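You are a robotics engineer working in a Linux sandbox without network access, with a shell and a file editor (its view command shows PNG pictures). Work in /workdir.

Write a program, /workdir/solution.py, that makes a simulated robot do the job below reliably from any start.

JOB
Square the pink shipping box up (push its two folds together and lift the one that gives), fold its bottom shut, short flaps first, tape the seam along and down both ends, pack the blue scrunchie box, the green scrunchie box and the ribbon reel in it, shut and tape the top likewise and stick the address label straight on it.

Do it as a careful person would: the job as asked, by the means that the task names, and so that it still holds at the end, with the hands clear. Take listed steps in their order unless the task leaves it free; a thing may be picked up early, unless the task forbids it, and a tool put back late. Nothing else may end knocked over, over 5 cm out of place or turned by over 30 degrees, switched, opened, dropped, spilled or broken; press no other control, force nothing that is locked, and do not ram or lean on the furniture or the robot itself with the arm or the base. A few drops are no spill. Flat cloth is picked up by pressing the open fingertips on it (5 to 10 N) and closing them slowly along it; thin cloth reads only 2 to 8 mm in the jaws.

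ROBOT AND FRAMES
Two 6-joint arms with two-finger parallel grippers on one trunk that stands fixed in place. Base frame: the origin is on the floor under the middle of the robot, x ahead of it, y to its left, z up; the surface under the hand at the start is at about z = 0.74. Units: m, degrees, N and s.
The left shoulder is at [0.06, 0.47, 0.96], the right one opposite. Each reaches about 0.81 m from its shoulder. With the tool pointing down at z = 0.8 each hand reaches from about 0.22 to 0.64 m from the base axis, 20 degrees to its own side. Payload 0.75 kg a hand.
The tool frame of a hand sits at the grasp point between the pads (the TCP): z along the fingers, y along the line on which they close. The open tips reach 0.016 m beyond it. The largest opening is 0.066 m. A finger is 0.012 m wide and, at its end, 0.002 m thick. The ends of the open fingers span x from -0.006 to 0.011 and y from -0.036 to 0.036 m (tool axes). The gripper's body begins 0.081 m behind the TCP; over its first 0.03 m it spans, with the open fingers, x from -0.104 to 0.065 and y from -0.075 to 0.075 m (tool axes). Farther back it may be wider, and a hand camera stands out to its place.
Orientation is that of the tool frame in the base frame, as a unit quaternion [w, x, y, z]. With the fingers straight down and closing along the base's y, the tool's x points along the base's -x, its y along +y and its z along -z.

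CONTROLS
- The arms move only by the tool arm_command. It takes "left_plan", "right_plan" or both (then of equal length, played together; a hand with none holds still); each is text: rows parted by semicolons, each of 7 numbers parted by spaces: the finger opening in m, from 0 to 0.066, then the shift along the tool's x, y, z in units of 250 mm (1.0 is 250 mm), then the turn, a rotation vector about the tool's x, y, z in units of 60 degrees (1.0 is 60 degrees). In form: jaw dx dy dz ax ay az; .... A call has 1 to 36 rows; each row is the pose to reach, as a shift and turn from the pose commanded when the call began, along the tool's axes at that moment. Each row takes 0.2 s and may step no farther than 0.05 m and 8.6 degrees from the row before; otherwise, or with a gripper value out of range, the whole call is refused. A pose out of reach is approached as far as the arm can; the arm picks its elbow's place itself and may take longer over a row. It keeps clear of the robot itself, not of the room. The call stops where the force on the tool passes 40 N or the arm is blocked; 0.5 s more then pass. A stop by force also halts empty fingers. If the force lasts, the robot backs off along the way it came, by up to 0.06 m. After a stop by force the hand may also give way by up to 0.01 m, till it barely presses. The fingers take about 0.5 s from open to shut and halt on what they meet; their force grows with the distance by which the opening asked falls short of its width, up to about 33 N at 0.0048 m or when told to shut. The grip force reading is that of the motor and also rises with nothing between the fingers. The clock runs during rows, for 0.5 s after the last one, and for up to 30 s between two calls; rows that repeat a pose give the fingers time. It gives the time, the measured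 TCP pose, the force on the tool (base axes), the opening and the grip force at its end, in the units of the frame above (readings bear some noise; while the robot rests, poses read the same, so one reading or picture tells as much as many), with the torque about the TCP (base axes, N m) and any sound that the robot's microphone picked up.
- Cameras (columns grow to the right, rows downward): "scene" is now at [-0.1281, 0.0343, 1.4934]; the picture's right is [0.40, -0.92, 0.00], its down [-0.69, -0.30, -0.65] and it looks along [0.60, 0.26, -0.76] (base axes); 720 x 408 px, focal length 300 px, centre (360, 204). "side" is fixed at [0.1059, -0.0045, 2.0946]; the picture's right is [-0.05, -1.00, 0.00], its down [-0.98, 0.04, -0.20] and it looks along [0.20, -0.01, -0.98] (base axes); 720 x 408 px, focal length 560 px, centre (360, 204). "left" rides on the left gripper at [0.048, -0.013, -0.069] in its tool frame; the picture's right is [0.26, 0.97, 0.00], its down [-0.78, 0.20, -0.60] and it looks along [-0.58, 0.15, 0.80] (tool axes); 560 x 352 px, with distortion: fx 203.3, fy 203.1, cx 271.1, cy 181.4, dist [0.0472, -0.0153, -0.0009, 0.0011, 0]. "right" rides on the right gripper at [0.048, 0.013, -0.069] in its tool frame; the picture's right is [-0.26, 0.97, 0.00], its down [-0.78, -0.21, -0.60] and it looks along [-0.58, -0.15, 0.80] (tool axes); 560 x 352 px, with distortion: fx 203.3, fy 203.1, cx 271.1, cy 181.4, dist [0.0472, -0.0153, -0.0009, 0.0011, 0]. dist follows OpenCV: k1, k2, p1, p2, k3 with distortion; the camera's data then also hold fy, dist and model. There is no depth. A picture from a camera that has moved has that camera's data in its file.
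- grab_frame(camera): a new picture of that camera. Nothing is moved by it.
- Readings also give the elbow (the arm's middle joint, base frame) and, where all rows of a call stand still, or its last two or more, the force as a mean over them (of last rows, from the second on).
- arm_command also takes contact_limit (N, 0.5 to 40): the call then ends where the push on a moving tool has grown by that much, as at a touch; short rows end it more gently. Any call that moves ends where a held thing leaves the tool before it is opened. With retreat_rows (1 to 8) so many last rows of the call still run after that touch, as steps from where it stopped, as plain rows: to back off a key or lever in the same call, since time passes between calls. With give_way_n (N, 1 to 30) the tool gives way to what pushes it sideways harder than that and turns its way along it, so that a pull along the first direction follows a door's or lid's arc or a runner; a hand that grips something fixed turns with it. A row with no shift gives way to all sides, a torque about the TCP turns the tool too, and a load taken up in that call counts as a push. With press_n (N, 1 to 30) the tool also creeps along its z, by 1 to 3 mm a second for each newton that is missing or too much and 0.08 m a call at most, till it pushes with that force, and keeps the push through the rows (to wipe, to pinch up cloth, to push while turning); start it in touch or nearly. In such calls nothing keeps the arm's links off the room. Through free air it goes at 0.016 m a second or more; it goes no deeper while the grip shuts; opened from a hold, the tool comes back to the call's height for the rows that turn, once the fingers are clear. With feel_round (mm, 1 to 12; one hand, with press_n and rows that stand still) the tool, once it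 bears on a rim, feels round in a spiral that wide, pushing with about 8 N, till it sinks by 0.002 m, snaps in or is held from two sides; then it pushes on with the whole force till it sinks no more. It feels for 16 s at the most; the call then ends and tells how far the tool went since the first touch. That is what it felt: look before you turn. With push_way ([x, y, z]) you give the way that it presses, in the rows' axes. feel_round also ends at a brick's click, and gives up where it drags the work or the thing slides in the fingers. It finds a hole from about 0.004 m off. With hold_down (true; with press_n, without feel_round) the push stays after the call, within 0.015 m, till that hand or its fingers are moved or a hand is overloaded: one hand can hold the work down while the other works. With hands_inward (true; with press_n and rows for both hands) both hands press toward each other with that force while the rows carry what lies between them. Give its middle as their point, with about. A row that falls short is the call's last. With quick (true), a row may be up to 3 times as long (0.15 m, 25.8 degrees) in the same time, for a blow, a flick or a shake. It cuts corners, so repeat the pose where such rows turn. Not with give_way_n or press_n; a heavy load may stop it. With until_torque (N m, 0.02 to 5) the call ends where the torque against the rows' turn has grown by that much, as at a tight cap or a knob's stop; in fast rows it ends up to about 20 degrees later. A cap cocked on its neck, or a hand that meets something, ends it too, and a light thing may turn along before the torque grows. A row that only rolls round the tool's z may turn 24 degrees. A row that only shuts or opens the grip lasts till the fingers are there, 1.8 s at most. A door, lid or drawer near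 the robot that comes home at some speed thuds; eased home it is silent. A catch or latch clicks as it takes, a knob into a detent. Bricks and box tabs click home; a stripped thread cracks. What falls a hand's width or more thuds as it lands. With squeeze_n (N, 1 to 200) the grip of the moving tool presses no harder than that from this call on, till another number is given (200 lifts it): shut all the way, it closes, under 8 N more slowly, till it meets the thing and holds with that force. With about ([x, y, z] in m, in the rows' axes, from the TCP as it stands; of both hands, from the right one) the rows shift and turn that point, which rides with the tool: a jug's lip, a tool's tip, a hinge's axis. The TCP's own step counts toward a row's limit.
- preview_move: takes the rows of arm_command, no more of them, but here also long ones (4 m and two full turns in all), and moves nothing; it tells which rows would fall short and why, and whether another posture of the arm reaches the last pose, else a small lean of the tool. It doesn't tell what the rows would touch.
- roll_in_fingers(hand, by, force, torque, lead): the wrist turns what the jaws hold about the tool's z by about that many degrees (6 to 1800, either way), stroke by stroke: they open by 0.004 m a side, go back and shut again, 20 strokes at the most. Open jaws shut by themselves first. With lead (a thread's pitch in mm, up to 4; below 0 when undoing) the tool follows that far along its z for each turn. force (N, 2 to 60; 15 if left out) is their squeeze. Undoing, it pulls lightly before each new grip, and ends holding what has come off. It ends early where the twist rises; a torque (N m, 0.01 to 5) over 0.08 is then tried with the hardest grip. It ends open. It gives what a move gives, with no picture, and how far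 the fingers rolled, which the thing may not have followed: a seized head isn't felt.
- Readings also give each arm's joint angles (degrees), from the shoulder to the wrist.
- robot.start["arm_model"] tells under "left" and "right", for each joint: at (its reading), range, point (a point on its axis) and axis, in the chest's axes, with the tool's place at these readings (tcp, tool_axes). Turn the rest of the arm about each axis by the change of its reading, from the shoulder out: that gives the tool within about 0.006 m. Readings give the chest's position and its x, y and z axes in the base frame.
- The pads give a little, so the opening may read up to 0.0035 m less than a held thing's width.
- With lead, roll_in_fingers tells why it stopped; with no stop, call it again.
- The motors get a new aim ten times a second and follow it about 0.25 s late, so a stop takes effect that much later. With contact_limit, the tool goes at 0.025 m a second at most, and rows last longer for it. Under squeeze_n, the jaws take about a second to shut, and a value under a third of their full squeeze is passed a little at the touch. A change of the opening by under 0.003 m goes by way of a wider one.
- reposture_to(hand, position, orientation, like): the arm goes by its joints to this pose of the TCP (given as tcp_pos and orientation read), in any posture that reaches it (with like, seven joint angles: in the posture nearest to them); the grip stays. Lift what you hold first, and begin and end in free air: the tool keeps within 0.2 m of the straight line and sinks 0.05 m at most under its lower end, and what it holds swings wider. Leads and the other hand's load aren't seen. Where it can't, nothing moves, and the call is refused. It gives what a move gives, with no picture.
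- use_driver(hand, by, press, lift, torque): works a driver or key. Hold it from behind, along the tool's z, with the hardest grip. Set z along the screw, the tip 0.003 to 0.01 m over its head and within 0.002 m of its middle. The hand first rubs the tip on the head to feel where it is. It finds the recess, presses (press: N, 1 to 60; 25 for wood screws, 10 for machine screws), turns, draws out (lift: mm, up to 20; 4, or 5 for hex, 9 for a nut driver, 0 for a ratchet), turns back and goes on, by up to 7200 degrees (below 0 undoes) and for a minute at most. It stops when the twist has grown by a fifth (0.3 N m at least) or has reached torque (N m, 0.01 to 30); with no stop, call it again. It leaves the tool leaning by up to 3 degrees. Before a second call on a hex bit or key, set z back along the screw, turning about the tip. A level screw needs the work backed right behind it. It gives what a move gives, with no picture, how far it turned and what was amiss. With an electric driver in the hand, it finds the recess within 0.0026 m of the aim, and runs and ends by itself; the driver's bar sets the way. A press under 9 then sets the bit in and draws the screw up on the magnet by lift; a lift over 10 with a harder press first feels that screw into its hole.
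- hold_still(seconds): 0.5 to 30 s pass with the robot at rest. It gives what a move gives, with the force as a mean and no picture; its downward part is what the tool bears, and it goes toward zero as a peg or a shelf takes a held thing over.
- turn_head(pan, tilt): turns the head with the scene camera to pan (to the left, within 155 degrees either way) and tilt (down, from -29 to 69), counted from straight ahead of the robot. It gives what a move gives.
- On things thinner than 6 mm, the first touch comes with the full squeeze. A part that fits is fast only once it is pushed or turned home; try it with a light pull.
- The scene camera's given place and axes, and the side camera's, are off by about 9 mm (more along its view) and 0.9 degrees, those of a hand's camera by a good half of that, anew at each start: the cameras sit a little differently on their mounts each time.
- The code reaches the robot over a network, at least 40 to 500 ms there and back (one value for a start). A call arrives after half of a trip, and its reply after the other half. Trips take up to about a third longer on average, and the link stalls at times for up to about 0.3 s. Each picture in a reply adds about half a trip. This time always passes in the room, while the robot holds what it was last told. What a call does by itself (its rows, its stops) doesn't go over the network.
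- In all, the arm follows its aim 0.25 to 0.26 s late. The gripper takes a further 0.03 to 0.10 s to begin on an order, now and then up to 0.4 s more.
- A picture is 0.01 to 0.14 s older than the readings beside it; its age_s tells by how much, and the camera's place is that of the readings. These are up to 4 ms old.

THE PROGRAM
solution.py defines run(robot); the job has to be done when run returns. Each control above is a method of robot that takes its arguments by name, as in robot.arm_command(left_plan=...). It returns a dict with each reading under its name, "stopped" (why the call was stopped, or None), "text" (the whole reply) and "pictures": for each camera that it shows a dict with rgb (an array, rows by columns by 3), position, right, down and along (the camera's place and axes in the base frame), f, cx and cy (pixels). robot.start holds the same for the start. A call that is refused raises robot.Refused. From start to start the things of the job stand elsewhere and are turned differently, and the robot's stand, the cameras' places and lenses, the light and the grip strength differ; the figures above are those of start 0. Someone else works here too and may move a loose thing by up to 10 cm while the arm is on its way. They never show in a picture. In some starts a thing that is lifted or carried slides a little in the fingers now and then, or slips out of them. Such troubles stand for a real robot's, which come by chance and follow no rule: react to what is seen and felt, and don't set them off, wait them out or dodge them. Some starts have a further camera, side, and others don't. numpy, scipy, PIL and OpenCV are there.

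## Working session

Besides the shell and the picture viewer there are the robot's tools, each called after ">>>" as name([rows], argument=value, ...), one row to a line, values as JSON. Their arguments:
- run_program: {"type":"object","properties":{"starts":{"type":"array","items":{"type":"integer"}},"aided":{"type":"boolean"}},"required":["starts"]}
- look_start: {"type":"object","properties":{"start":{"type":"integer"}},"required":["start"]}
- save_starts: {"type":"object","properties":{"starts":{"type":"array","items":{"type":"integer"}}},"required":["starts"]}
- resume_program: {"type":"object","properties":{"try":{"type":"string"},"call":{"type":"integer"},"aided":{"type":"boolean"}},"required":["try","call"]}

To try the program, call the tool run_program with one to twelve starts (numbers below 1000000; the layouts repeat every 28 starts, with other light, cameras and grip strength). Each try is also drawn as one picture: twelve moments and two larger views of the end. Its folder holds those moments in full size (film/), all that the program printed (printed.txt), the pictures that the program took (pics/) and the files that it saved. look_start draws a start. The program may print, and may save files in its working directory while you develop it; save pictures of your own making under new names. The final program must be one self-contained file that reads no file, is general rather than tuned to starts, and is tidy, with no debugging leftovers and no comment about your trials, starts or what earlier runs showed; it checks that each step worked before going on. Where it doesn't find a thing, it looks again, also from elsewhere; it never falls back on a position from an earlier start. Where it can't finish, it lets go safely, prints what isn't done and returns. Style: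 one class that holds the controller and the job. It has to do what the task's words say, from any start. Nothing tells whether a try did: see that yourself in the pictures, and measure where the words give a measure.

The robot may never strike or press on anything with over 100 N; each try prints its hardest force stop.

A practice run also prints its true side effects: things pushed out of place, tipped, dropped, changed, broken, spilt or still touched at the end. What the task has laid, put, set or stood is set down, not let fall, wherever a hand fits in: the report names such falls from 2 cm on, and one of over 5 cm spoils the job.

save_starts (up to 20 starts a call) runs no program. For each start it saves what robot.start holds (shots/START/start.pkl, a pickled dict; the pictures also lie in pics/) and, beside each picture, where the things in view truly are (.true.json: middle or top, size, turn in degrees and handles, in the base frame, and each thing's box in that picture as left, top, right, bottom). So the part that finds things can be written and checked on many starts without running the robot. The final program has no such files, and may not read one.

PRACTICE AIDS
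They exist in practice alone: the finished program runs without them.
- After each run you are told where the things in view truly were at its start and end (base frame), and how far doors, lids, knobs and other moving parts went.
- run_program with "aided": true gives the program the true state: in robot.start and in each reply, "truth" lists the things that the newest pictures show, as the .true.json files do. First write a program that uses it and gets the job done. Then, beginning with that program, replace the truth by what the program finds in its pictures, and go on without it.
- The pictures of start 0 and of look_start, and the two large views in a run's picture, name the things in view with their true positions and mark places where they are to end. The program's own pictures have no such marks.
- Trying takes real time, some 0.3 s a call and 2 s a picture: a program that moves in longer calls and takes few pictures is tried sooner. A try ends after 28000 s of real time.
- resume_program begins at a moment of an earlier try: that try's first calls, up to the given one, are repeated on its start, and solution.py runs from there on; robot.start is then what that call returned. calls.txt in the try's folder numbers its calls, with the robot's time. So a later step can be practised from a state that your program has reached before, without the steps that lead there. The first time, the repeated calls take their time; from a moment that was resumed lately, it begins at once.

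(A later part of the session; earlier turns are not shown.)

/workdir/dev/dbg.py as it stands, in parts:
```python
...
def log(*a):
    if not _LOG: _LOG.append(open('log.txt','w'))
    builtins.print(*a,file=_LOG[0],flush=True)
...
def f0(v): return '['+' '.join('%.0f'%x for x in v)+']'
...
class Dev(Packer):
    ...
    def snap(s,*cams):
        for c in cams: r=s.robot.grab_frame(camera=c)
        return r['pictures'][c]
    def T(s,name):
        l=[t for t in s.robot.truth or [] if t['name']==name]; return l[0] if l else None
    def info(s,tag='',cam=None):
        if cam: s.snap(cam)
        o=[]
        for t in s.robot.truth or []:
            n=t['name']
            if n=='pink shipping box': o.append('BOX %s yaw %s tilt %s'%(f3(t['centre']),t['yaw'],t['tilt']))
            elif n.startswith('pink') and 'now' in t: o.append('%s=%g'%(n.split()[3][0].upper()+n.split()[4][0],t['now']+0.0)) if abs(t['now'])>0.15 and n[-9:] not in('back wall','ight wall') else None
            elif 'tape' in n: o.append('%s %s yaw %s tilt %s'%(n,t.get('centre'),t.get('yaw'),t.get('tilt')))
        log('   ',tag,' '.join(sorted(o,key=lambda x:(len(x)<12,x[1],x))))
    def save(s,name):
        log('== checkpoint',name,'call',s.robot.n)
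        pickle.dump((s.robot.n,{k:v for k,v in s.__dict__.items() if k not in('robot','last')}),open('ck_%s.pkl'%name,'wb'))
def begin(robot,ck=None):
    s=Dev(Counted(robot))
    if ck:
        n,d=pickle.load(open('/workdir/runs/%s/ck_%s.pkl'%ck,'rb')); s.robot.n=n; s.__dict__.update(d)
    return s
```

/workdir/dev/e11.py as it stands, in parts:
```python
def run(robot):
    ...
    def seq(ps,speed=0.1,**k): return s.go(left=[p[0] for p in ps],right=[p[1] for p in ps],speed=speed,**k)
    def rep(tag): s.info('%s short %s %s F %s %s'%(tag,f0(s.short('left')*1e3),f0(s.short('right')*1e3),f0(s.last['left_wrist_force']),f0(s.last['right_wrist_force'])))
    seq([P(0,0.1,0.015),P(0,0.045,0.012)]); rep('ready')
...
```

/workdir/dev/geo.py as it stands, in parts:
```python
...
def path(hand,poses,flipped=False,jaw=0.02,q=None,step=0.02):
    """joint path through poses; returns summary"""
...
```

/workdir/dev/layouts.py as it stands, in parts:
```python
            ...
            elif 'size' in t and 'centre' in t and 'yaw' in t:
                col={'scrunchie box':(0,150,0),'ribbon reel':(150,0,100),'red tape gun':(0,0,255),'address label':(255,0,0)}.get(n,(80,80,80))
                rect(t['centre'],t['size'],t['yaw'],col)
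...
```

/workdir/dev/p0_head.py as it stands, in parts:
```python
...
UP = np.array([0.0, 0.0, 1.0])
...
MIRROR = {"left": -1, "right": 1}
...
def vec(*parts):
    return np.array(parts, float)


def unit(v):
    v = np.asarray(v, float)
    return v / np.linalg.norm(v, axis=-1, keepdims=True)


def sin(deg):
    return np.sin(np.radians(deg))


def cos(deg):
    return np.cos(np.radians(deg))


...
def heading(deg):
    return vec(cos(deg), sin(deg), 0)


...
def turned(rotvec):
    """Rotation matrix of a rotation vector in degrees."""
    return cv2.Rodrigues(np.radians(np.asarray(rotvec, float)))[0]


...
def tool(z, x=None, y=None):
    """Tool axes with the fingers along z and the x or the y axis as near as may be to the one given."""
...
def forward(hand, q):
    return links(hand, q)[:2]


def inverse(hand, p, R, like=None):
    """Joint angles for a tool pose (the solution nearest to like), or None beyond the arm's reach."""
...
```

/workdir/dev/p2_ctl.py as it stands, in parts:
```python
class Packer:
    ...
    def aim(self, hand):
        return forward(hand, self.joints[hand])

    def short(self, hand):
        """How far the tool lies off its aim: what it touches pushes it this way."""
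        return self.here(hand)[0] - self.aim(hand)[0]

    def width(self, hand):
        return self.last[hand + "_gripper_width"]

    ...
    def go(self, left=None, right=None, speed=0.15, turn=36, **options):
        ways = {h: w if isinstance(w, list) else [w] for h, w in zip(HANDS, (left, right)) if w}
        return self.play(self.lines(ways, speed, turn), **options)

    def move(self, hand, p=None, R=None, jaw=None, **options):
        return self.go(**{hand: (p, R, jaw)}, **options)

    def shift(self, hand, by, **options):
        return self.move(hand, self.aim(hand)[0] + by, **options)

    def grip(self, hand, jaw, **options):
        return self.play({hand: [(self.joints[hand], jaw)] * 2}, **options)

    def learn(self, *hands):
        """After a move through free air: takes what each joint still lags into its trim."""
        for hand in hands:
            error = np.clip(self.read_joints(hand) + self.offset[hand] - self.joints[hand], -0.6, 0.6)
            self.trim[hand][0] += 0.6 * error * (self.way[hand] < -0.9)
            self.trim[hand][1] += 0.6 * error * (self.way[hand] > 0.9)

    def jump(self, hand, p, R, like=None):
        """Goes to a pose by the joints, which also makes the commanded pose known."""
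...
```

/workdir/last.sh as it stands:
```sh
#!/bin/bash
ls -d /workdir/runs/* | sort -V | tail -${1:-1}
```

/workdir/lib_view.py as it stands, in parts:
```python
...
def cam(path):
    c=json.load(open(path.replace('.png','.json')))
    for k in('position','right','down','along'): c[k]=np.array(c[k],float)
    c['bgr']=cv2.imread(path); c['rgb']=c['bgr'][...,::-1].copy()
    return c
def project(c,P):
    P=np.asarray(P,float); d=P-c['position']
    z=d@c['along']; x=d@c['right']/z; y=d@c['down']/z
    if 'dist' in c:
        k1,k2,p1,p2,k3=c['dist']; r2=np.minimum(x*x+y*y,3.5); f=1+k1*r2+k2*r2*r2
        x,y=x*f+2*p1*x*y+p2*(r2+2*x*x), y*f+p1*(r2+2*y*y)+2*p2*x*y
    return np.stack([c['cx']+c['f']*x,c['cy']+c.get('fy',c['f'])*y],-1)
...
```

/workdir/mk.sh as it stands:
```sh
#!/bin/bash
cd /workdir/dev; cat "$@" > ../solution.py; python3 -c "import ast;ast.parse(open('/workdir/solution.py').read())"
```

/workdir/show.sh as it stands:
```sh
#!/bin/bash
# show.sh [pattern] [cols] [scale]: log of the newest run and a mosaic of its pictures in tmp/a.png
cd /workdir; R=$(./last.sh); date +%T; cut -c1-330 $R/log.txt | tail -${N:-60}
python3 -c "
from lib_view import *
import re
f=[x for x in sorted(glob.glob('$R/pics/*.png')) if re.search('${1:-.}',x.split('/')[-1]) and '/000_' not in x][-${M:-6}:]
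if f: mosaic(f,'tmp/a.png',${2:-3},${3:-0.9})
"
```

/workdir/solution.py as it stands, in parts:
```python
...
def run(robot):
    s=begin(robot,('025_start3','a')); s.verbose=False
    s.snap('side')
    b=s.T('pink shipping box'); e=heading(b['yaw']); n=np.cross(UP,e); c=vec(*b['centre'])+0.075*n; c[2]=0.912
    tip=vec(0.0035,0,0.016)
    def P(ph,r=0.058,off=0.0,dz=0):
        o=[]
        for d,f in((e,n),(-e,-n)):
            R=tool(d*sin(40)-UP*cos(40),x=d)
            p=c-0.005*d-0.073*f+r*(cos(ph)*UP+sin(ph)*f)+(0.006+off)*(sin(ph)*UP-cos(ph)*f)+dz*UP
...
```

View /workdir/tmp/a.png

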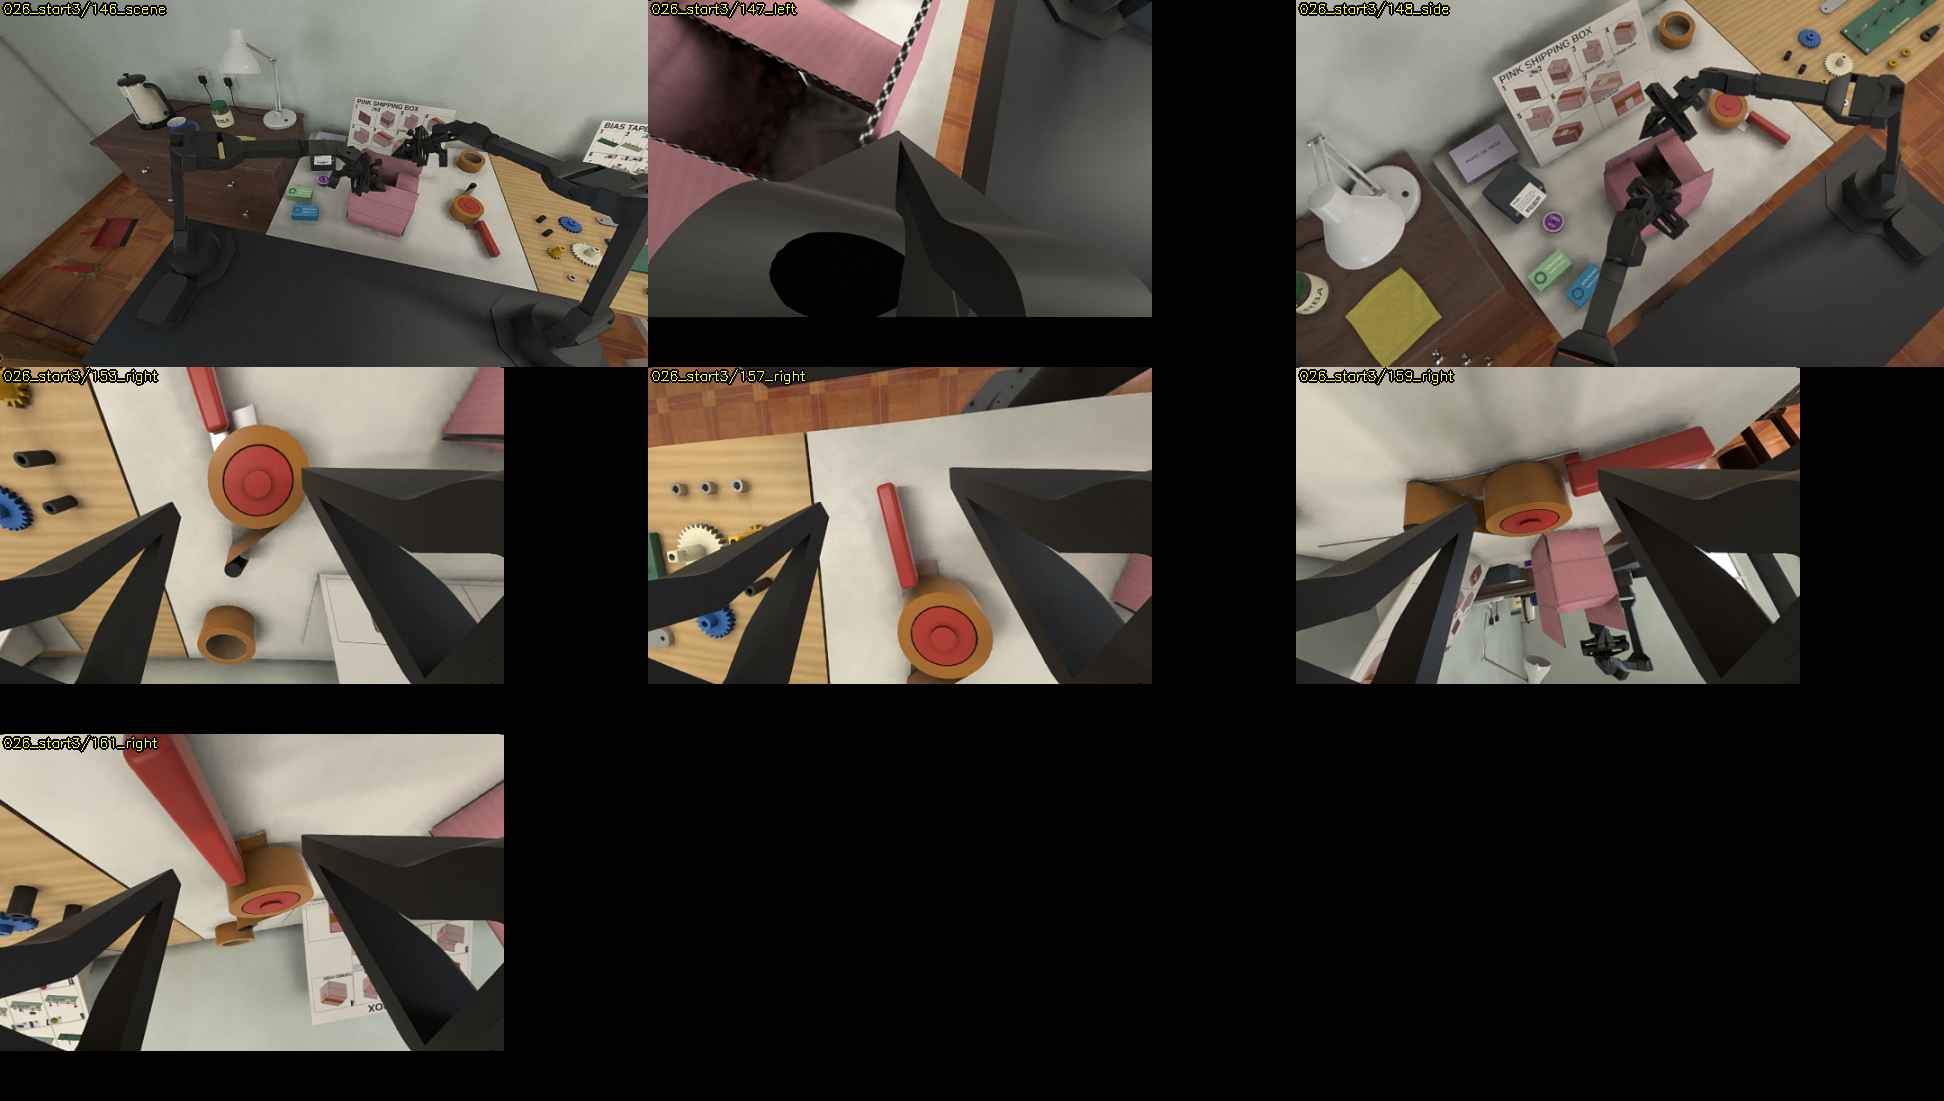

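```bash
cd /workdir && cat dev/calfit3.py | head -120; cat lib_view.py; cat runs/026_start3/pics/153_right.json
```

```text
from calfit import *
D=pickle.load(open('../tmp/calfit.pkl','rb'))
def truecam(r,x):
    h=r['h']; q=r['q']; c=r['pic']; p,R=fk(h,q)
    p2,R2=fk(h,q+x[:6]); Rm=Rot.from_rotvec(x[9:12],degrees=True).as_matrix()
    d=dict(c); T=R2@Rm@R.T
    for k in('right','down','along'): d[k]=T@c[k]
    d['position']=p2+R2@(R.T@(c['position']-p)+x[6:9]*1e-3)
    return d,p2,R2
sets=[]
for s,rec in D.items():
  for h in HANDS:
    R=[r for r in rec if r['h']==h and r['fit'] and r['fit'][2]<0.2 and r['fit'][1][:3].max()<0.005]
    I=np.array([cv2.imread(p) for p in sorted(glob.glob(f'../runs/007_start{s}/pics/*{h}.png'))]).astype(float).mean(3)
    m=cv2.resize(np.percentile(I,80,axis=0),None,fx=4,fy=4,interpolation=cv2.INTER_LINEAR)
    cs=cv2.findContours((m<85).astype(np.uint8),cv2.RETR_EXTERNAL,cv2.CHAIN_APPROX_NONE)[0]
    pts=(np.vstack([c[:,0] for c in cs if len(c)>500])+0.5)/4-0.5
    pts=pts[(pts[:,0]>90)&(pts[:,0]<450)&(pts[:,1]<345)][::8]
    sets.append((s,h,R,pts))
def segs(g,sg):
    xa,xb,t,a,b,cc=g
    T1=V(xa,sg*0.033,0.016); T2=V(xb,sg*0.033,0.016); T3=V(xb,sg*(0.033+t),0.016)
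    return [(T1+0.045*V(a,0,-1),T1),(T1,T2),(T2,T3),(T3,T3+0.025*V(b,sg*cc,-1))]
def fres(c,p,R,pts,g):
    d=ray(c,pts); best=np.full(len(pts),99.)
    for sg in(1,-1):
        for a,b in segs(g,sg):
            a=unit(p+R@a-c['position']); b=unit(p+R@b-c['position']); n=unit(np.cross(a,b))
            ins=(np.cross(a,d)@n>-0.01)&(np.cross(d,b)@n>-0.01); r=d@n*203
            best=np.where(ins&(np.abs(r)<np.abs(best)),r,best)
    return best
x=np.r_[np.zeros(48),-0.006,0.006,0.002,-0.25,0.25,0.3,0,0]
x[6:9]=(-3,1,12);x[18:21]=(-5,4,3);x[30:33]=(-2.5,1,15);x[42:45]=(7,0,3)
for w in(12,5,2,1):
    keep=[]
    for k,(s,h,R,pts) in enumerate(sets):
        keep.append(np.abs(fres(*truecam(R[0],x[12*k:12*k+12]),pts,x[48:54]))<w)
    def f(x):
        o=[]
        for k,(s,h,R,pts) in enumerate(sets):
            y=x[12*k:12*k+12]
            for r in R:
                P,U,N=r['fit'][3]; o.append(0.3*((project(truecam(r,y)[0],P)+x[54:56]-U)*N).sum(1))
            o.append(0.5*np.clip(fres(*truecam(R[0],y),pts[keep[k]]-x[54:56],x[48:54]),-2*w,2*w))
            o+=[y[:6]/3,y[6:9]/6,y[9:]/0.4]
        return np.concatenate(o)
    sol=least_squares(f,x,loss='soft_l1',f_scale=0.3,x_scale=np.r_[np.ones(48),[1e-3]*3,[0.02]*3,1,1],max_nfev=12); x=sol.x
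    print(w,[k.sum() for k in keep],sol.cost,x[48:51]*1e3,x[51:])
for k,(s,h,R,pts) in enumerate(sets): print(s,h,list(np.round(x[12*k:12*k+12],2).tolist()))
import numpy as np, cv2, pickle, json, glob, os
def up(path,out,box=None,k=3):
    im=cv2.imread(path)
    if box: im=im[box[1]:box[3],box[0]:box[2]]
    cv2.imwrite(out,cv2.resize(im,None,fx=k,fy=k,interpolation=cv2.INTER_CUBIC))
def mosaic(paths,out,cols=3,k=1.0,box=None,labels=True):
    ims=[]
    for p in paths:
        im=cv2.imread(p)
        if box: im=im[box[1]:box[3],box[0]:box[2]]
        im=cv2.resize(im,None,fx=k,fy=k,interpolation=cv2.INTER_CUBIC if k>1 else cv2.INTER_AREA)
        if labels:
            t='/'.join(p.split('/')[-3:]).replace('/pics','').replace('.png','')
            cv2.putText(im,t,(3,13),0,0.45,(0,0,0),3);cv2.putText(im,t,(3,13),0,0.45,(0,255,255),1)
        ims.append(im)
    h=max(i.shape[0] for i in ims);w=max(i.shape[1] for i in ims)
    rows=(len(ims)+cols-1)//cols
    M=np.zeros((rows*h,cols*w,3),np.uint8)
    for n,i in enumerate(ims): M[n//cols*h:n//cols*h+i.shape[0],n%cols*w:n%cols*w+i.shape[1]]=i
    cv2.imwrite(out,M)
def cam(path):
    c=json.load(open(path.replace('.png','.json')))
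    for k in('position','right','down','along'): c[k]=np.array(c[k],float)
    c['bgr']=cv2.imread(path); c['rgb']=c['bgr'][...,::-1].copy()
    return c
def project(c,P):
    P=np.asarray(P,float); d=P-c['position']
    z=d@c['along']; x=d@c['right']/z; y=d@c['down']/z
    if 'dist' in c:
        k1,k2,p1,p2,k3=c['dist']; r2=np.minimum(x*x+y*y,3.5); f=1+k1*r2+k2*r2*r2
        x,y=x*f+2*p1*x*y+p2*(r2+2*x*x), y*f+p1*(r2+2*y*y)+2*p2*x*y
    return np.stack([c['cx']+c['f']*x,c['cy']+c.get('fy',c['f'])*y],-1)
def ray(c,uv):
    uv=np.asarray(uv,float)
    x=(uv[...,0]-c['cx'])/c['f']; y=(uv[...,1]-c['cy'])/c.get('fy',c['f'])
    if 'dist' in c:
        k1,k2,p1,p2,k3=c['dist']; x0,y0=x,y
        for _ in range(10):
            r2=x*x+y*y; f=1+k1*r2+k2*r2*r2
            x,y=(x0-2*p1*x*y-p2*(r2+2*x*x))/f,(y0-p1*(r2+2*y*y)-2*p2*x*y)/f
    d=x[...,None]*c['right']+y[...,None]*c['down']+c['along']
    return d/np.linalg.norm(d,axis=-1,keepdims=True)
def onz(c,uv,z):
    d=ray(c,uv); return c['position']+d*((z-c['position'][2])/d[...,2])[...,None]
def tri(obs):
    A=np.zeros((3,3));b=np.zeros(3)
    for c,uv in obs:
        d=ray(c,uv);M=np.eye(3)-np.outer(d,d);A+=M;b+=M@c['position']
    p=np.linalg.solve(A,b)
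    return p,[float(np.linalg.norm(np.cross(p-c['position'],ray(c,uv)))) for c,uv in obs]
def topview(c,z,xr,yr,res=0.001,grid=0.05):
    xs=np.arange(xr[1],xr[0],-res); ys=np.arange(yr[1],yr[0],-res)
    X,Y=np.meshgrid(xs,ys,indexing='ij'); P=np.stack([X,Y,np.full_like(X,z)],-1)
    uv=project(c,P).astype(np.float32); uv[((P-c['position'])@c['along'])<0.01]=-10
    im=cv2.remap(c['bgr'],uv[...,0],uv[...,1],cv2.INTER_CUBIC)
    if grid:
        o=im.copy()
        for x in np.arange(np.ceil(xr[0]/grid)*grid,xr[1],grid):
            r=int(round((xr[1]-x)/res)); cv2.line(o,(0,r),(o.shape[1],r),(255,255,0),1); cv2.putText(im,'%.2f'%x,(0,r-2),0,0.4,(255,0,0),1)
        for y in np.arange(np.ceil(yr[0]/grid)*grid,yr[1],grid):
            r=int(round((yr[1]-y)/res)); cv2.line(o,(r,0),(r,o.shape[0]),(255,255,0),1); cv2.putText(im,'%.2f'%y,(r+2,12),0,0.4,(255,0,0),1)
        im=cv2.addWeighted(im,0.7,o,0.3,0)
    return im
{"position": [0.4296, -0.3997, 0.9914], "right": [0.0339, 0.9953, -0.0913], "down": [0.8833, 0.0129, 0.4686], "along": [0.4676, -0.0965, -0.8786], "f": 203.3, "cx": 271.1, "cy": 181.4, "fy": 203.1, "dist": [0.0472, -0.0153, -0.0009, 0.0011, 0], "model": "radial", "age_s": 0.044}
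```

```bash
cd /workdir/dev && timeout 500 python3 calfit3.py | tail -6; sed -n 1,60p calfit.py
```

```text
2 [np.int64(197), np.int64(144), np.int64(194), np.int64(159)] 209.04758729283847 [-2.16  8.16  1.49] [-0.21  0.25  0.3  -0.17  1.02]
1 [np.int64(161), np.int64(123), np.int64(148), np.int64(115)] 189.74625176205026 [-1.85  9.41 -0.42] [-0.21  0.23  0.33 -0.11  0.74]
3 left [-0.96, -0.69, 0.72, 1.71, -0.2, 0.3, -4.57, 1.45, 12.08, 0.47, 0.01, -0.13]
3 right [-1.51, -0.27, -0.1, 2.56, 1.24, -1.05, -5.64, 1.27, 3.26, -0.0, -0.48, 0.61]
10 left [0.36, -0.35, 0.64, -0.53, -1.3, -1.79, -1.53, 0.5, 16.22, 0.23, -0.12, -0.03]
10 right [1.7, -0.28, 0.07, -5.52, 0.6, -1.14, 5.92, -0.33, 4.97, 0.16, 0.4, 0.48]
import sys; sys.path.insert(0,'/workdir')
from base import *
from lib_view import *
import builtins; print=builtins.print
from scipy.optimize import least_squares
from scipy.ndimage import map_coordinates, gaussian_filter
np.set_printoptions(precision=2,suppress=True,linewidth=150)
def model(b):
    e=hd(b['yaw']); n=np.cross(UP,e); A=V(*b['centre'][:2],0)-0.105*e
    P=lambda s,t,z:A+s*e+t*n+z*UP
    segs=[]
    for sg in(1,-1):
        segs+=[(P(0.16,sg*0.123,0.7525),P(0.35,sg*0.123,0.7525),sg*n),
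               (P(0.01,sg*0.1215,0.7455),P(0.14,sg*0.1215,0.747),sg*n),
               (P(0.003,sg*0.055,0.747),P(0.003,sg*0.115,0.747),-e),(P(0.357,sg*0.055,0.7525),P(0.357,sg*0.115,0.7525),e)]
    segs+=[(P(0,-0.04,0.747),P(0,0.04,0.747),-e),(P(0.36,-0.04,0.7525),P(0.36,0.04,0.7525),e)]
    pts=[];dirs=[];outs=[]
    for a,bb,o in segs:
        for t in np.linspace(0,1,int(np.linalg.norm(bb-a)/0.006)): pts.append(a+t*(bb-a));dirs.append(unit(bb-a));outs.append(o)
    slots=np.array([P(0.15,sg*t,0.752) for sg in(1,-1) for t in np.linspace(0.055,0.112,10)])
    return np.array(pts),np.array(dirs),np.array(outs),slots,n,e
def moved(c,x):
    R=Rot.from_rotvec(x[3:]).as_matrix(); d=dict(c)
    for k in('right','down','along'): d[k]=R@c[k]
    d['position']=c['position']+x[:3]; return d
def fit(c,b):
    im=gaussian_filter(c['rgb'].astype(float),(0.7,0.7,0)); S=im.sum(2)+30
    pk=(im[...,0]-im[...,1])/S; lum=im.mean(2)
    pts,dirs,outs,slots,n,e=model(b); x=np.zeros(6)
    pinkv=np.median(pk[(pk>0.06)&(im[...,2]>im[...,1]*0.95)&(lum>60)])
    ispink=(np.abs(pk-pinkv)<0.4*pinkv)&(im[...,2]>0.9*im[...,1])
    for w in(35,25,12,6,4):
        cc=moved(c,x); uv=project(cc,pts); t=project(cc,pts+0.001*dirs)-uv; t/=np.linalg.norm(t,axis=1,keepdims=True)
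        N=np.stack([t[:,1],-t[:,0]],1); N*=np.sign(((project(cc,pts+0.001*outs)-uv)*N).sum(1))[:,None]
        O=[];ss=np.arange(-w-4,w+4.1,0.5)
        for i in range(len(pts)):
            L=uv[i]+ss[:,None]*N[i]
            ok=(L[:,0]>1)&(L[:,0]<558)&(L[:,1]>1)&(L[:,1]<350)
            if ok.sum()<20: continue
            g=lambda I:map_coordinates(I.astype(float),[L[:,1],L[:,0]],order=1,mode='nearest')
            p=g(ispink); l=g(lum); pp=g(pk*S)
            best=None
            for k in range(8,len(ss)-8):
                if ok[k-8] and ok[k+8] and p[k-8:k-3].mean()>0.9 and p[k+5:k+9].mean()<0.1 and l[k+8]>0.55*l[k-6]:
                    sc=pp[k-1]-pp[k+1]
                    if best is None or sc>best[0]: best=(sc,k)
            if best: O.append((pts[i],L[best[1]],N[i]))
        if w<=12:
            us=project(cc,slots); t=project(cc,slots+0.001*n)-us; t/=np.linalg.norm(t,axis=1,keepdims=True); M=np.stack([t[:,1],-t[:,0]],1)
            for i in range(len(slots)):
                L=us[i]+ss[:,None]*M[i]
                if L.min()<1 or L[:,0].max()>558 or L[:,1].max()>350: continue
                p=map_coordinates(ispink.astype(float),[L[:,1],L[:,0]],order=1); l=map_coordinates(lum,[L[:,1],L[:,0]],order=1)
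                if p[:3].mean()>0.9 and p[-3:].mean()>0.9 and l.min()<0.6*l[0]:
                    wt=np.maximum(0,0.8*l[0]-l); O.append((slots[i],(L*wt[:,None]).sum(0)/wt.sum(),M[i]))
        if len(O)<20: return None
        Pm,U,Nn=map(np.array,zip(*O))
        f=lambda x:np.r_[((project(moved(c,x),Pm)-U)*Nn).sum(1),x[:3]/(0.01 if w>12 else 0.03),x[3:]/0.1]
        r=least_squares(f,x,loss='soft_l1',f_scale=max(0.5,w/10)); x=r.x
    cov=np.linalg.inv(r.jac.T@r.jac)
```

```bash
cd /workdir/dev && cat > tc.py <<'E'
import sys; sys.path.insert(0,'/workdir')
from lib_view import *
exec(open('/workdir/dev/p0_head.py').read())
np.set_printoptions(precision=4,suppress=True,linewidth=150)
CAL={3:{'left':vec(-0.96,-0.69,0.72,1.71,-0.2,0.3,-4.57,1.45,12.08,0.47,0.01,-0.13),'right':vec(-1.51,-0.27,-0.1,2.56,1.24,-1.05,-5.64,1.27,3.26,0,-0.48,0.61)}}
def tcam(path,start=3):
    """true camera of a hand picture, and the true tool pose"""
    c=cam(path); h='left' if path.endswith('left.png') else 'right'; x=CAL[start][h]; m=MIRROR[h]
    B=np.column_stack([unit(vec(-0.26*m,0.966,0)),unit(vec(-0.776,-0.208*m,-0.596)),unit(vec(-0.576,-0.154*m,0.803))])
    R=np.column_stack([c['right'],c['down'],c['along']])@np.linalg.inv(B); U,_,Vt=np.linalg.svd(R); R=U@Vt
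    o=vec(0.048,0.013*m,-0.069); p=c['position']-R@o
    q=inverse(h,p,R); p2,R2=forward(h,q+x[:6]); T=R2@turned(x[9:12])@R.T
    for k in('right','down','along'): c[k]=T@c[k]
    c['position']=p2+R2@(o+x[6:9]*1e-3); c['tool']=(p2,R2)
    return c
E
cat > t2.py <<'E'
from tc import *
g=vec(0.446,-0.415,0); u=heading(11); v=np.cross(UP,u)
def gview(c,z,res=0.0005):
    a=np.arange(-0.18,0.18,res); b=np.arange(0.08,-0.08,-res); A,Bv=np.meshgrid(a,b)
    P=g+A[...,None]*u+Bv[...,None]*v+z*UP; uv=project(c,P).astype(np.float32)
    im=cv2.remap(c['bgr'],uv[...,0],uv[...,1],cv2.INTER_CUBIC); o=im.copy()
    for x in np.arange(-0.16,0.17,0.02): i=int((x+0.18)/res); cv2.line(o,(i,0),(i,400),(255,255,0),1); cv2.putText(im,'%d'%round(x*1e3),(i,10),0,0.35,(255,0,0),1)
    for y in np.arange(-0.06,0.07,0.02): i=int((0.08-y)/res); cv2.line(o,(0,i),(800,i),(255,255,0),1); cv2.putText(im,'%d'%round(y*1e3),(0,i),0,0.35,(255,0,0),1)
    return cv2.addWeighted(im,0.75,o,0.25,0)
cs=[tcam('../runs/026_start3/pics/%d_right.png'%k) for k in(153,157)]
cv2.imwrite('../tmp/a.png',np.vstack([np.hstack([gview(c,z) for c in cs]) for z in(0.793,0.785,0.742)]))
E
python3 t2.py
```

```text
(no output)
```

View /workdir/tmp/a.png

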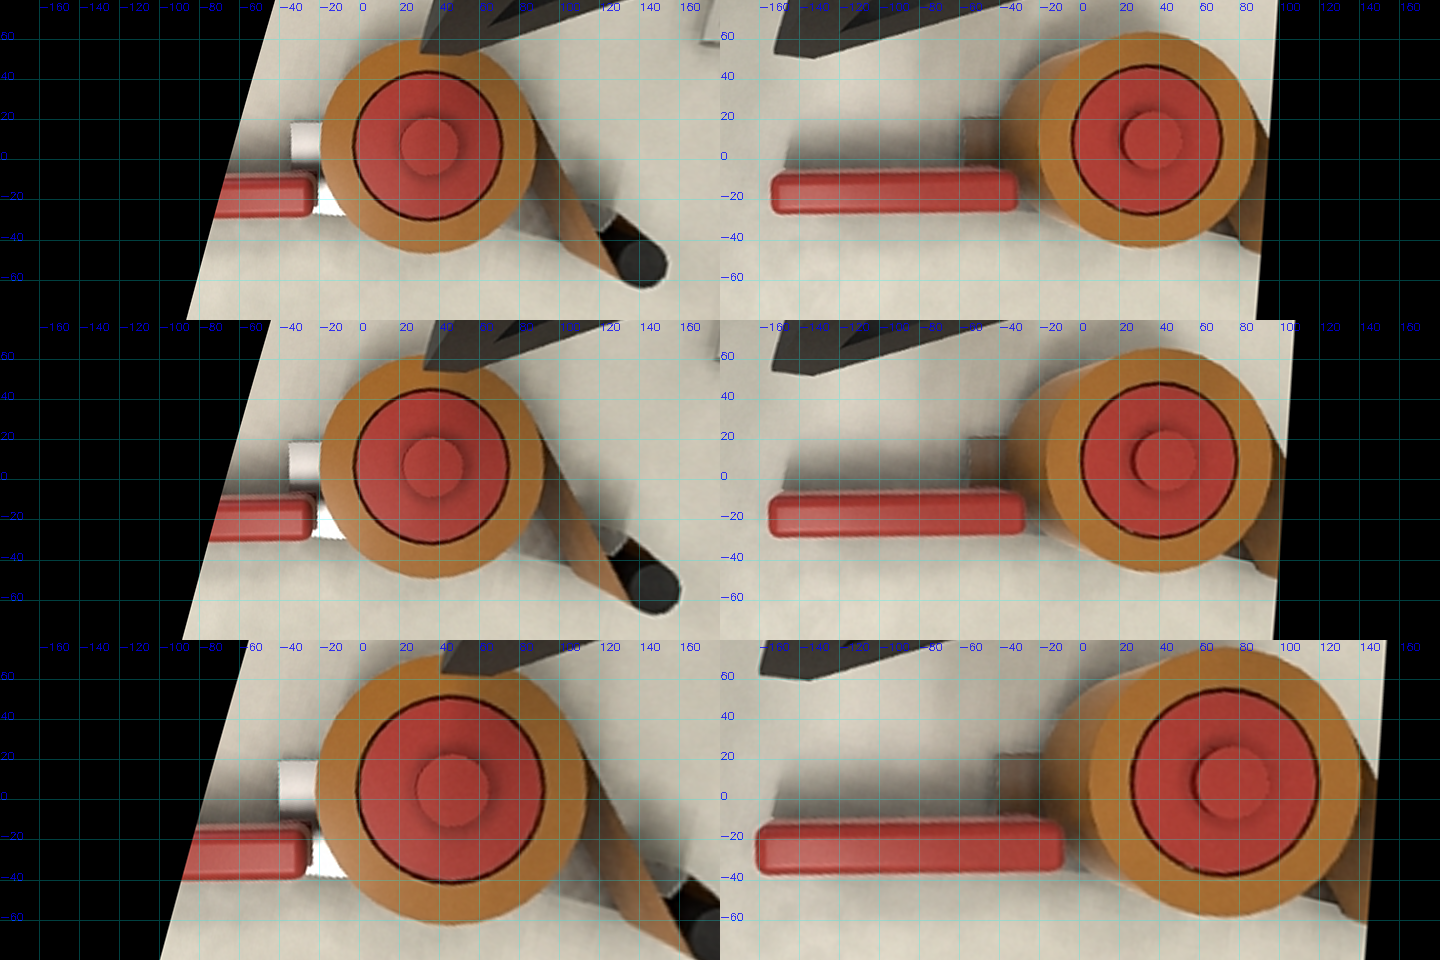

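```bash
cd /workdir/dev
cat > e12.py <<'E'
def run(robot):
    s=begin(robot,('026_start3','a')); s.verbose=False
    s.snap('side')
    b=s.T('pink shipping box'); e=heading(b['yaw']); n=np.cross(UP,e); c=vec(*b['centre'])+0.075*n; c[2]=0.912
    tip=vec(0.0035,0,0.016)
    def P(ph,r=0.058,off=0.0,dz=0):
        o=[]
        for d,f,k in((e,n,0.4),(-e,-n,0.3)):
            R=tool(d*0.42+k*f-UP,x=d)
            p=c-0.028*d-0.073*f+r*(cos(ph)*UP+sin(ph)*f)+(0.006+off)*(sin(ph)*UP-cos(ph)*f)+dz*UP
            o.append((p-R@tip,R,0.0))
        return o
    def seq(ps,speed=0.1,**k): return s.go(left=[p[0] for p in ps],right=[p[1] for p in ps],speed=speed,**k)
    def rep(tag): s.info('%s short %s %s F %s %s'%(tag,f0(s.short('left')*1e3),f0(s.short('right')*1e3),f0(s.last['left_wrist_force']),f0(s.last['right_wrist_force'])))
    a,b=P(0,0.09,0.012)
    s.jump('left',a[0]-0.05*e,a[1]); s.jump('right',b[0]+0.05*e,b[1])
    seq([P(0,0.09,0.012),P(0,0.058,0.012)]); rep('ready')
    now=0
    for ph in(20,45,80,95,110):
        if not seq([P(x) for x in np.linspace(now,ph,4)]): break
        rep('to %d'%ph); now=ph
    s.snap('scene','side')
    seq([P(x) for x in np.linspace(now,25,5)[1:]]); rep('   back')
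    s.go(left=(s.aim('left')[0]+0.04*UP-0.08*e,),right=(s.aim('right')[0]+0.04*UP+0.08*e,)); rep('up')
    s.save('a')
    g=vec(0.446,-0.415,0.769); u=heading(11); v=np.cross(UP,u)
    R=tool(u*cos(55)-UP*sin(55),x=-u)
    p=g-0.045*u-0.017*v; p[2]=0.766
    s.jump('right',p-0.06*R[:,2]+0.05*UP,R); s.move('right',p-0.05*R[:,2],jaw=0.05); s.learn('right'); s.move('right',p,speed=0.06); s.grip('right',0); s.snap('right','side'); rep('gripped')
    s.save('b')
    s.carried['right']=(0.3,R.T@(0.07*u+0.015*v))
    s.shift('right',0.08*UP,speed=0.08); rep('lifted w %.1f'%(s.width('right')*1e3)); log(s.T('red tape gun'))
    s.robot.hold_still(seconds=5); rep('later'); s.snap('right','scene','side')
    s.save('c')
E
../mk.sh p0_head.py p2_ctl.py dbg.py e12.py
```

```text
(no output)
```

>>> resume_program(try="026_start3", call=117, aided=true)

```text
start 3: the program ran to its end; ended at 228 s after 22 calls; force stops 4, the hardest at 41 N; side effects: order gun is still touched; picture: runs/027_start3/film.png
truly, at the start (base frame, m): pink shipping box middle [0.402, 0.024, 0.742], turned -85.0 degrees; scrunchie box middle [0.341, 0.204, 0.757], turned -80.0 degrees; pink shipping box inside top [0.36, 0.02, 0.818], turned -85.0 degrees; scrunchie box middle [0.426, 0.267, 0.757], turned -85.0 degrees; ribbon reel middle [0.524, 0.184, 0.753], turned -153.0 degrees; address label middle [0.596, 0.204, 0.816], turned -77.0 degrees; pink shipping box left bottom flap middle [0.317, 0.047, 0.748], turned to 0.0 degrees (shut 90.0, open 0.0); pink shipping box front bottom flap middle [0.316, 0.017, 0.742], turned to 0.0 degrees (shut 90.0, open 0.0); pink shipping box back bottom flap middle [0.328, -0.133, 0.751], turned to 0.0 degrees (shut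 90.0, open 0.0); pink shipping box left wall middle [0.399, 0.054, 0.748], turned to 2.0 degrees (shut 90.0, open 0.0); pink shipping box back wall middle [0.414, -0.126, 0.751], turned to 178.0 degrees (shut 90.0, open 0.0); pink shipping box left top flap middle [0.481, 0.06, 0.748], turned to 0.0 degrees (shut 90.0, open 0.0); pink shipping box front top flap middle [0.488, 0.031, 0.742], turned to 0.0 degrees (shut 90.0, open 0.0); pink shipping box back top flap middle [0.5, -0.119, 0.751], turned to 0.0 degrees (shut 90.0, open 0.0); label feeder middle [0.647, 0.216, 0.777], turned -77.0 degrees; yellow rag middle [0.543, 0.608, 0.863], its own corners [[0.454, 0.68, 0.863], [0.472, 0.523, 0.863], [0.628, 0.538, 0.866], [0.611, 0.694, 0.863]], 100% lying open
truly, at the end (base frame, m): pink shipping box middle [0.372, 0.01, 0.864], turned -147.0 degrees; scrunchie box middle [0.338, 0.217, 0.757], turned -80.0 degrees; pink shipping box inside top [0.414, -0.054, 0.906], turned -147.0 degrees; scrunchie box middle [0.426, 0.267, 0.757], turned -85.0 degrees; ribbon reel middle [0.524, 0.184, 0.753], turned -153.0 degrees; address label middle [0.596, 0.204, 0.816], turned -77.0 degrees; red tape gun middle [0.448, -0.41, 0.846], turned 11.0 degrees; pink shipping box front bottom flap middle [0.372, 0.01, 0.95], turned to 1.2 degrees (shut 90.0, open 0.0); pink shipping box left bottom flap middle [0.471, -0.016, 0.923], turned to 67.0 degrees (shut 90.0, open 0.0); pink shipping box right bottom flap middle [0.353, -0.095, 0.921], turned to 70.6 degrees (shut 90.0, open 0.0); pink shipping box back bottom flap middle [0.45, -0.121, 0.95], turned to 1.2 degrees (shut 90.0, open 0.0); pink shipping box left wall middle [0.501, 0.002, 0.864], turned to 87.6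 degrees (shut 90.0, open 0.0); pink shipping box right wall middle [0.322, -0.114, 0.864], turned to 87.6 degrees (shut 90.0, open 0.0); bridge pillar middle [0.442, -0.672, 0.756], turned -90.0 degrees; pink shipping box front top flap middle [0.372, 0.01, 0.778], turned to 0.1 degrees (shut 90.0, open 0.0); small gear middle [0.367, -0.672, 0.762], turned -90.0 degrees
truly, parts that move: pink shipping box left bottom flap turns from 90 (shut) to 0 (open) degrees: 0 at the start, 0 to 67.8 on the way, 67 at the end; pink shipping box front bottom flap turns from 90 (shut) to 0 (open) degrees: 0 at the start, -0.4 to 7.8 on the way, 1.2 at the end; pink shipping box back bottom flap turns from 90 (shut) to 0 (open) degrees: 0 at the start, -0.6 to 7.5 on the way, 1.2 at the end; pink shipping box left wall turns from 90 (shut) to 0 (open) degrees: 2 at the start, 2 to 90.1 on the way, 87.6 at the end; pink shipping box back wall turns from 90 (shut) to 0 (open) degrees: 178 at the start, 89.9 to 178 on the way, 92.4 at the end; pink shipping box left top flap turns from 90 (shut) to 0 (open) degrees: 0 at the start, -0.7 to 0 on the way, -0.6 at the end; pink shipping box front top flap turns from 90 (shut) to 0 (open) degrees: 0 at the start, -3.7 to 1.5 on the way, 0.1 at the end; pink shipping box back top flap turns from 90 (shut) to 0 (open) degrees: 0 at the start, -2.5 to 5.5 on the way, -0.3 at the end
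```

```bash
cd /workdir && M=7 ./show.sh 'scene|right' 2 0.9
```

```text
12:23:48
    ready short [2 2 1] [-2 -1 3] F [1 -1 5] [13 7 2] BOX [0.334 -0.046 0.864] yaw -104.0 tilt 90 Bb=1.2 Fb=1.3 Lb=67.2 Rb=70.9 Bt=1.2 Ft=-0.2 Lt=-0.6 Lw=87.7
    to 20 short [-10 -2 1] [10 -13 2] F [-15 17 -0] [23 4 5] BOX [0.334 -0.044 0.864] yaw -111.0 tilt 90 Bb=6.6 Fb=7.5 Lb=67.3 Rb=70.9 Bt=1.1 Lt=-0.6 Lw=90.1
    to 45 short [-21 -7 9] [33 -34 14] F [-26 27 8] [33 -8 11] BOX [0.344 -0.048 0.864] yaw -116.0 tilt 90 Bb=7 Fb=7.7 Lb=67.5 Rb=70.9 Bt=1.4 Ft=-1.1 Lt=-0.6 Lw=90
#124 t205 l [0.394 -0.023 0.941] e [-34.9 -9.3 25.6] [-0.2 1.0 -2.9] F [7 -11 0] w0.0 q [59 28 73 3 49 125]
#124 t205 r [0.418 -0.105 0.941] e [55.3 -51.5 45.8] [0.4 -6.0 -6.2] F [-10 -8 -4] w0.0 q [30 25 74 23 71 136]
   >> stopped in row 4 (left hand): the force on the tool passed its limit at 40 N (the readings are from after the stop); the commanded pose is now the measured one
       back short [-8 1 -2] [15 -16 -3] F [2 -10 -0] [-5 -15 1] BOX [0.344 -0.028 0.868] yaw -121.0 tilt 91 Bb=7.5 Fb=6.5 Lb=67.3 Rb=70.9 Bt=-2.5 Rt=-1.3 Lw=89.7
    up short [-2 1 7] [-2 5 -5] F [8 -10 2] [12 7 2] BOX [0.372 0.010 0.864] yaw -147.0 tilt 90 Bb=1.2 Fb=1.2 Lb=67 Rb=70.6 Bt=-0.3 Rt=-1.3 Lw=87.6
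== checkpoint a call 128
    gripped short [-2 3 7] [2 1 1] F [5 -6 -0] [-4 0 2] BOX [0.372 0.010 0.864] yaw -147.0 tilt 90 red tape gun [0.447, -0.411, 0.769] yaw 11.0 tilt 0 Bb=1.2 Fb=1.2 Lb=67 Rb=70.6 Lw=87.6
== checkpoint b call 134
    lifted w 21.8 short [-2 3 7] [-0 3 -2] F [5 -6 -1] [0 -1 -5] BOX [0.372 0.010 0.864] yaw -147.0 tilt 90 red tape gun [0.446, -0.41, 0.843] yaw 11.0 tilt 3 Bb=1.2 Fb=1.2 Lb=67 Rb=70.6 Lw=87.6
{'name': 'red tape gun', 'centre': [0.446, -0.41, 0.843], 'size': [0.307, 0.125, 0.058], 'yaw': 11.0, 'tilt': 3, 'foot_top_z': [0.805, 0.882], 'handles': [[0.357, -0.444, 0.848]]}
    later short [-2 3 7] [-0 3 -2] F [5 -6 -1] [0 -1 -5] BOX [0.372 0.010 0.864] yaw -147.0 tilt 90 red tape gun [0.448, -0.41, 0.846] yaw 11.0 tilt 3 Bb=1.2 Fb=1.2 Lb=67 Rb=70.6 Lw=87.6
== checkpoint c call 139
```

View /workdir/tmp/a.png

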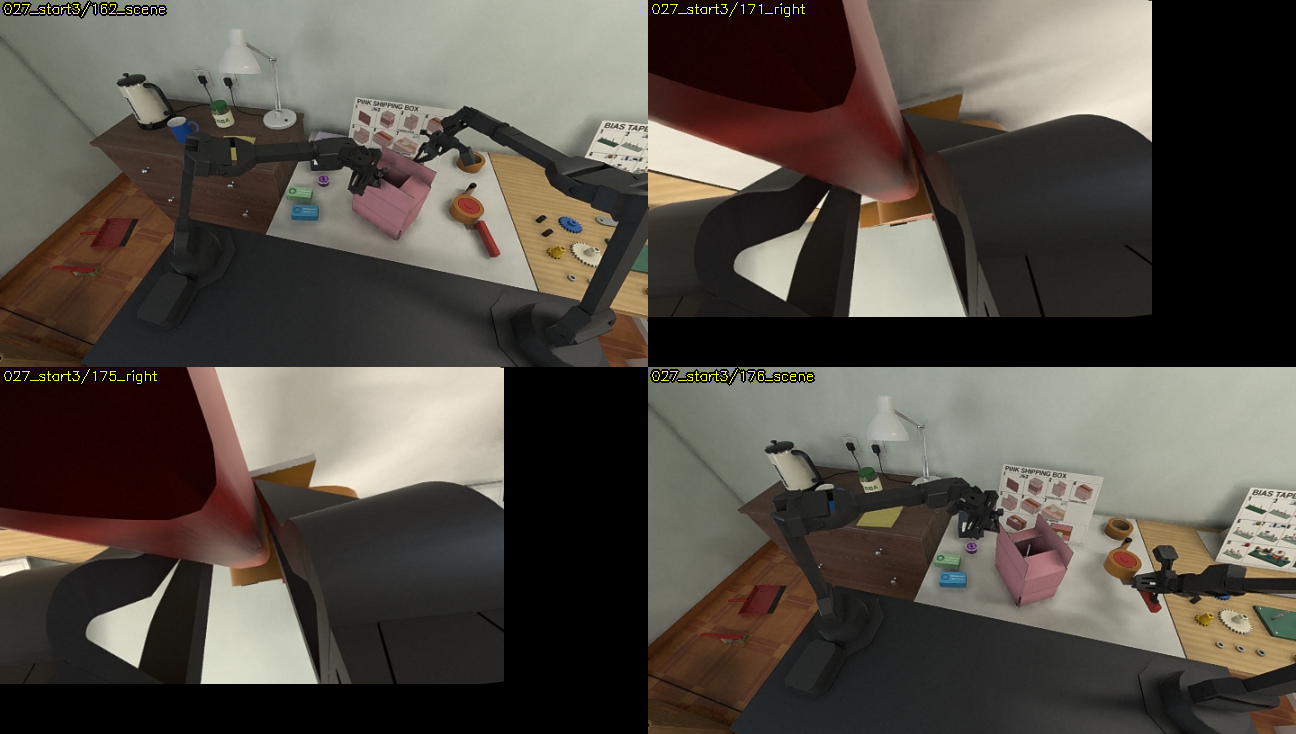

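```bash
cd /workdir/dev
cat > e11.py <<'E'
def run(robot):
    s=begin(robot,('025_start3','a')); s.verbose=False
    s.snap('side')
    b=s.T('pink shipping box'); e=heading(b['yaw']); n=np.cross(UP,e); c=vec(*b['centre'])+0.075*n; c[2]=0.9085
    tip=vec(0.0035,0,0.016)
    def P(ph,r=0.045,off=0.0,dz=0):
        o=[]
        for d in(e,-e):
            R=tool(d*sin(25)-UP*cos(25),x=-n)
            p=c-0.102*d+r*(cos(ph)*UP+sin(ph)*d)+(0.005+off)*(sin(ph)*UP-cos(ph)*d)+dz*UP
            o.append((p-R@tip,R,0.0))
        return o
    def seq(ps,speed=0.1,**k): return s.go(left=[p[0] for p in ps],right=[p[1] for p in ps],speed=speed,**k)
    def rep(tag): s.info('%s t%.0f short %s %s F %s %s'%(tag,s.last['t'],f0(s.short('left')*1e3),f0(s.short('right')*1e3),f0(s.last['left_wrist_force']),f0(s.last['right_wrist_force'])))
    seq([P(55,0.045,0.012)]); rep('ready')
    for hold in(0,0,5,10,30):
        seq([P(x) for x in np.linspace(60,142,5)]); rep('in')
        if hold: s.robot.hold_still(seconds=hold)
        seq([P(x) for x in np.linspace(142,55,5)[1:]]); rep('   back after %d'%hold)
    s.robot.hold_still(seconds=20); rep('later')
    seq([P(55,0.1,0.02)]); rep('up')
    s.save('a')
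E
../mk.sh p0_head.py p2_ctl.py dbg.py e11.py
```

```text
(no output)
```

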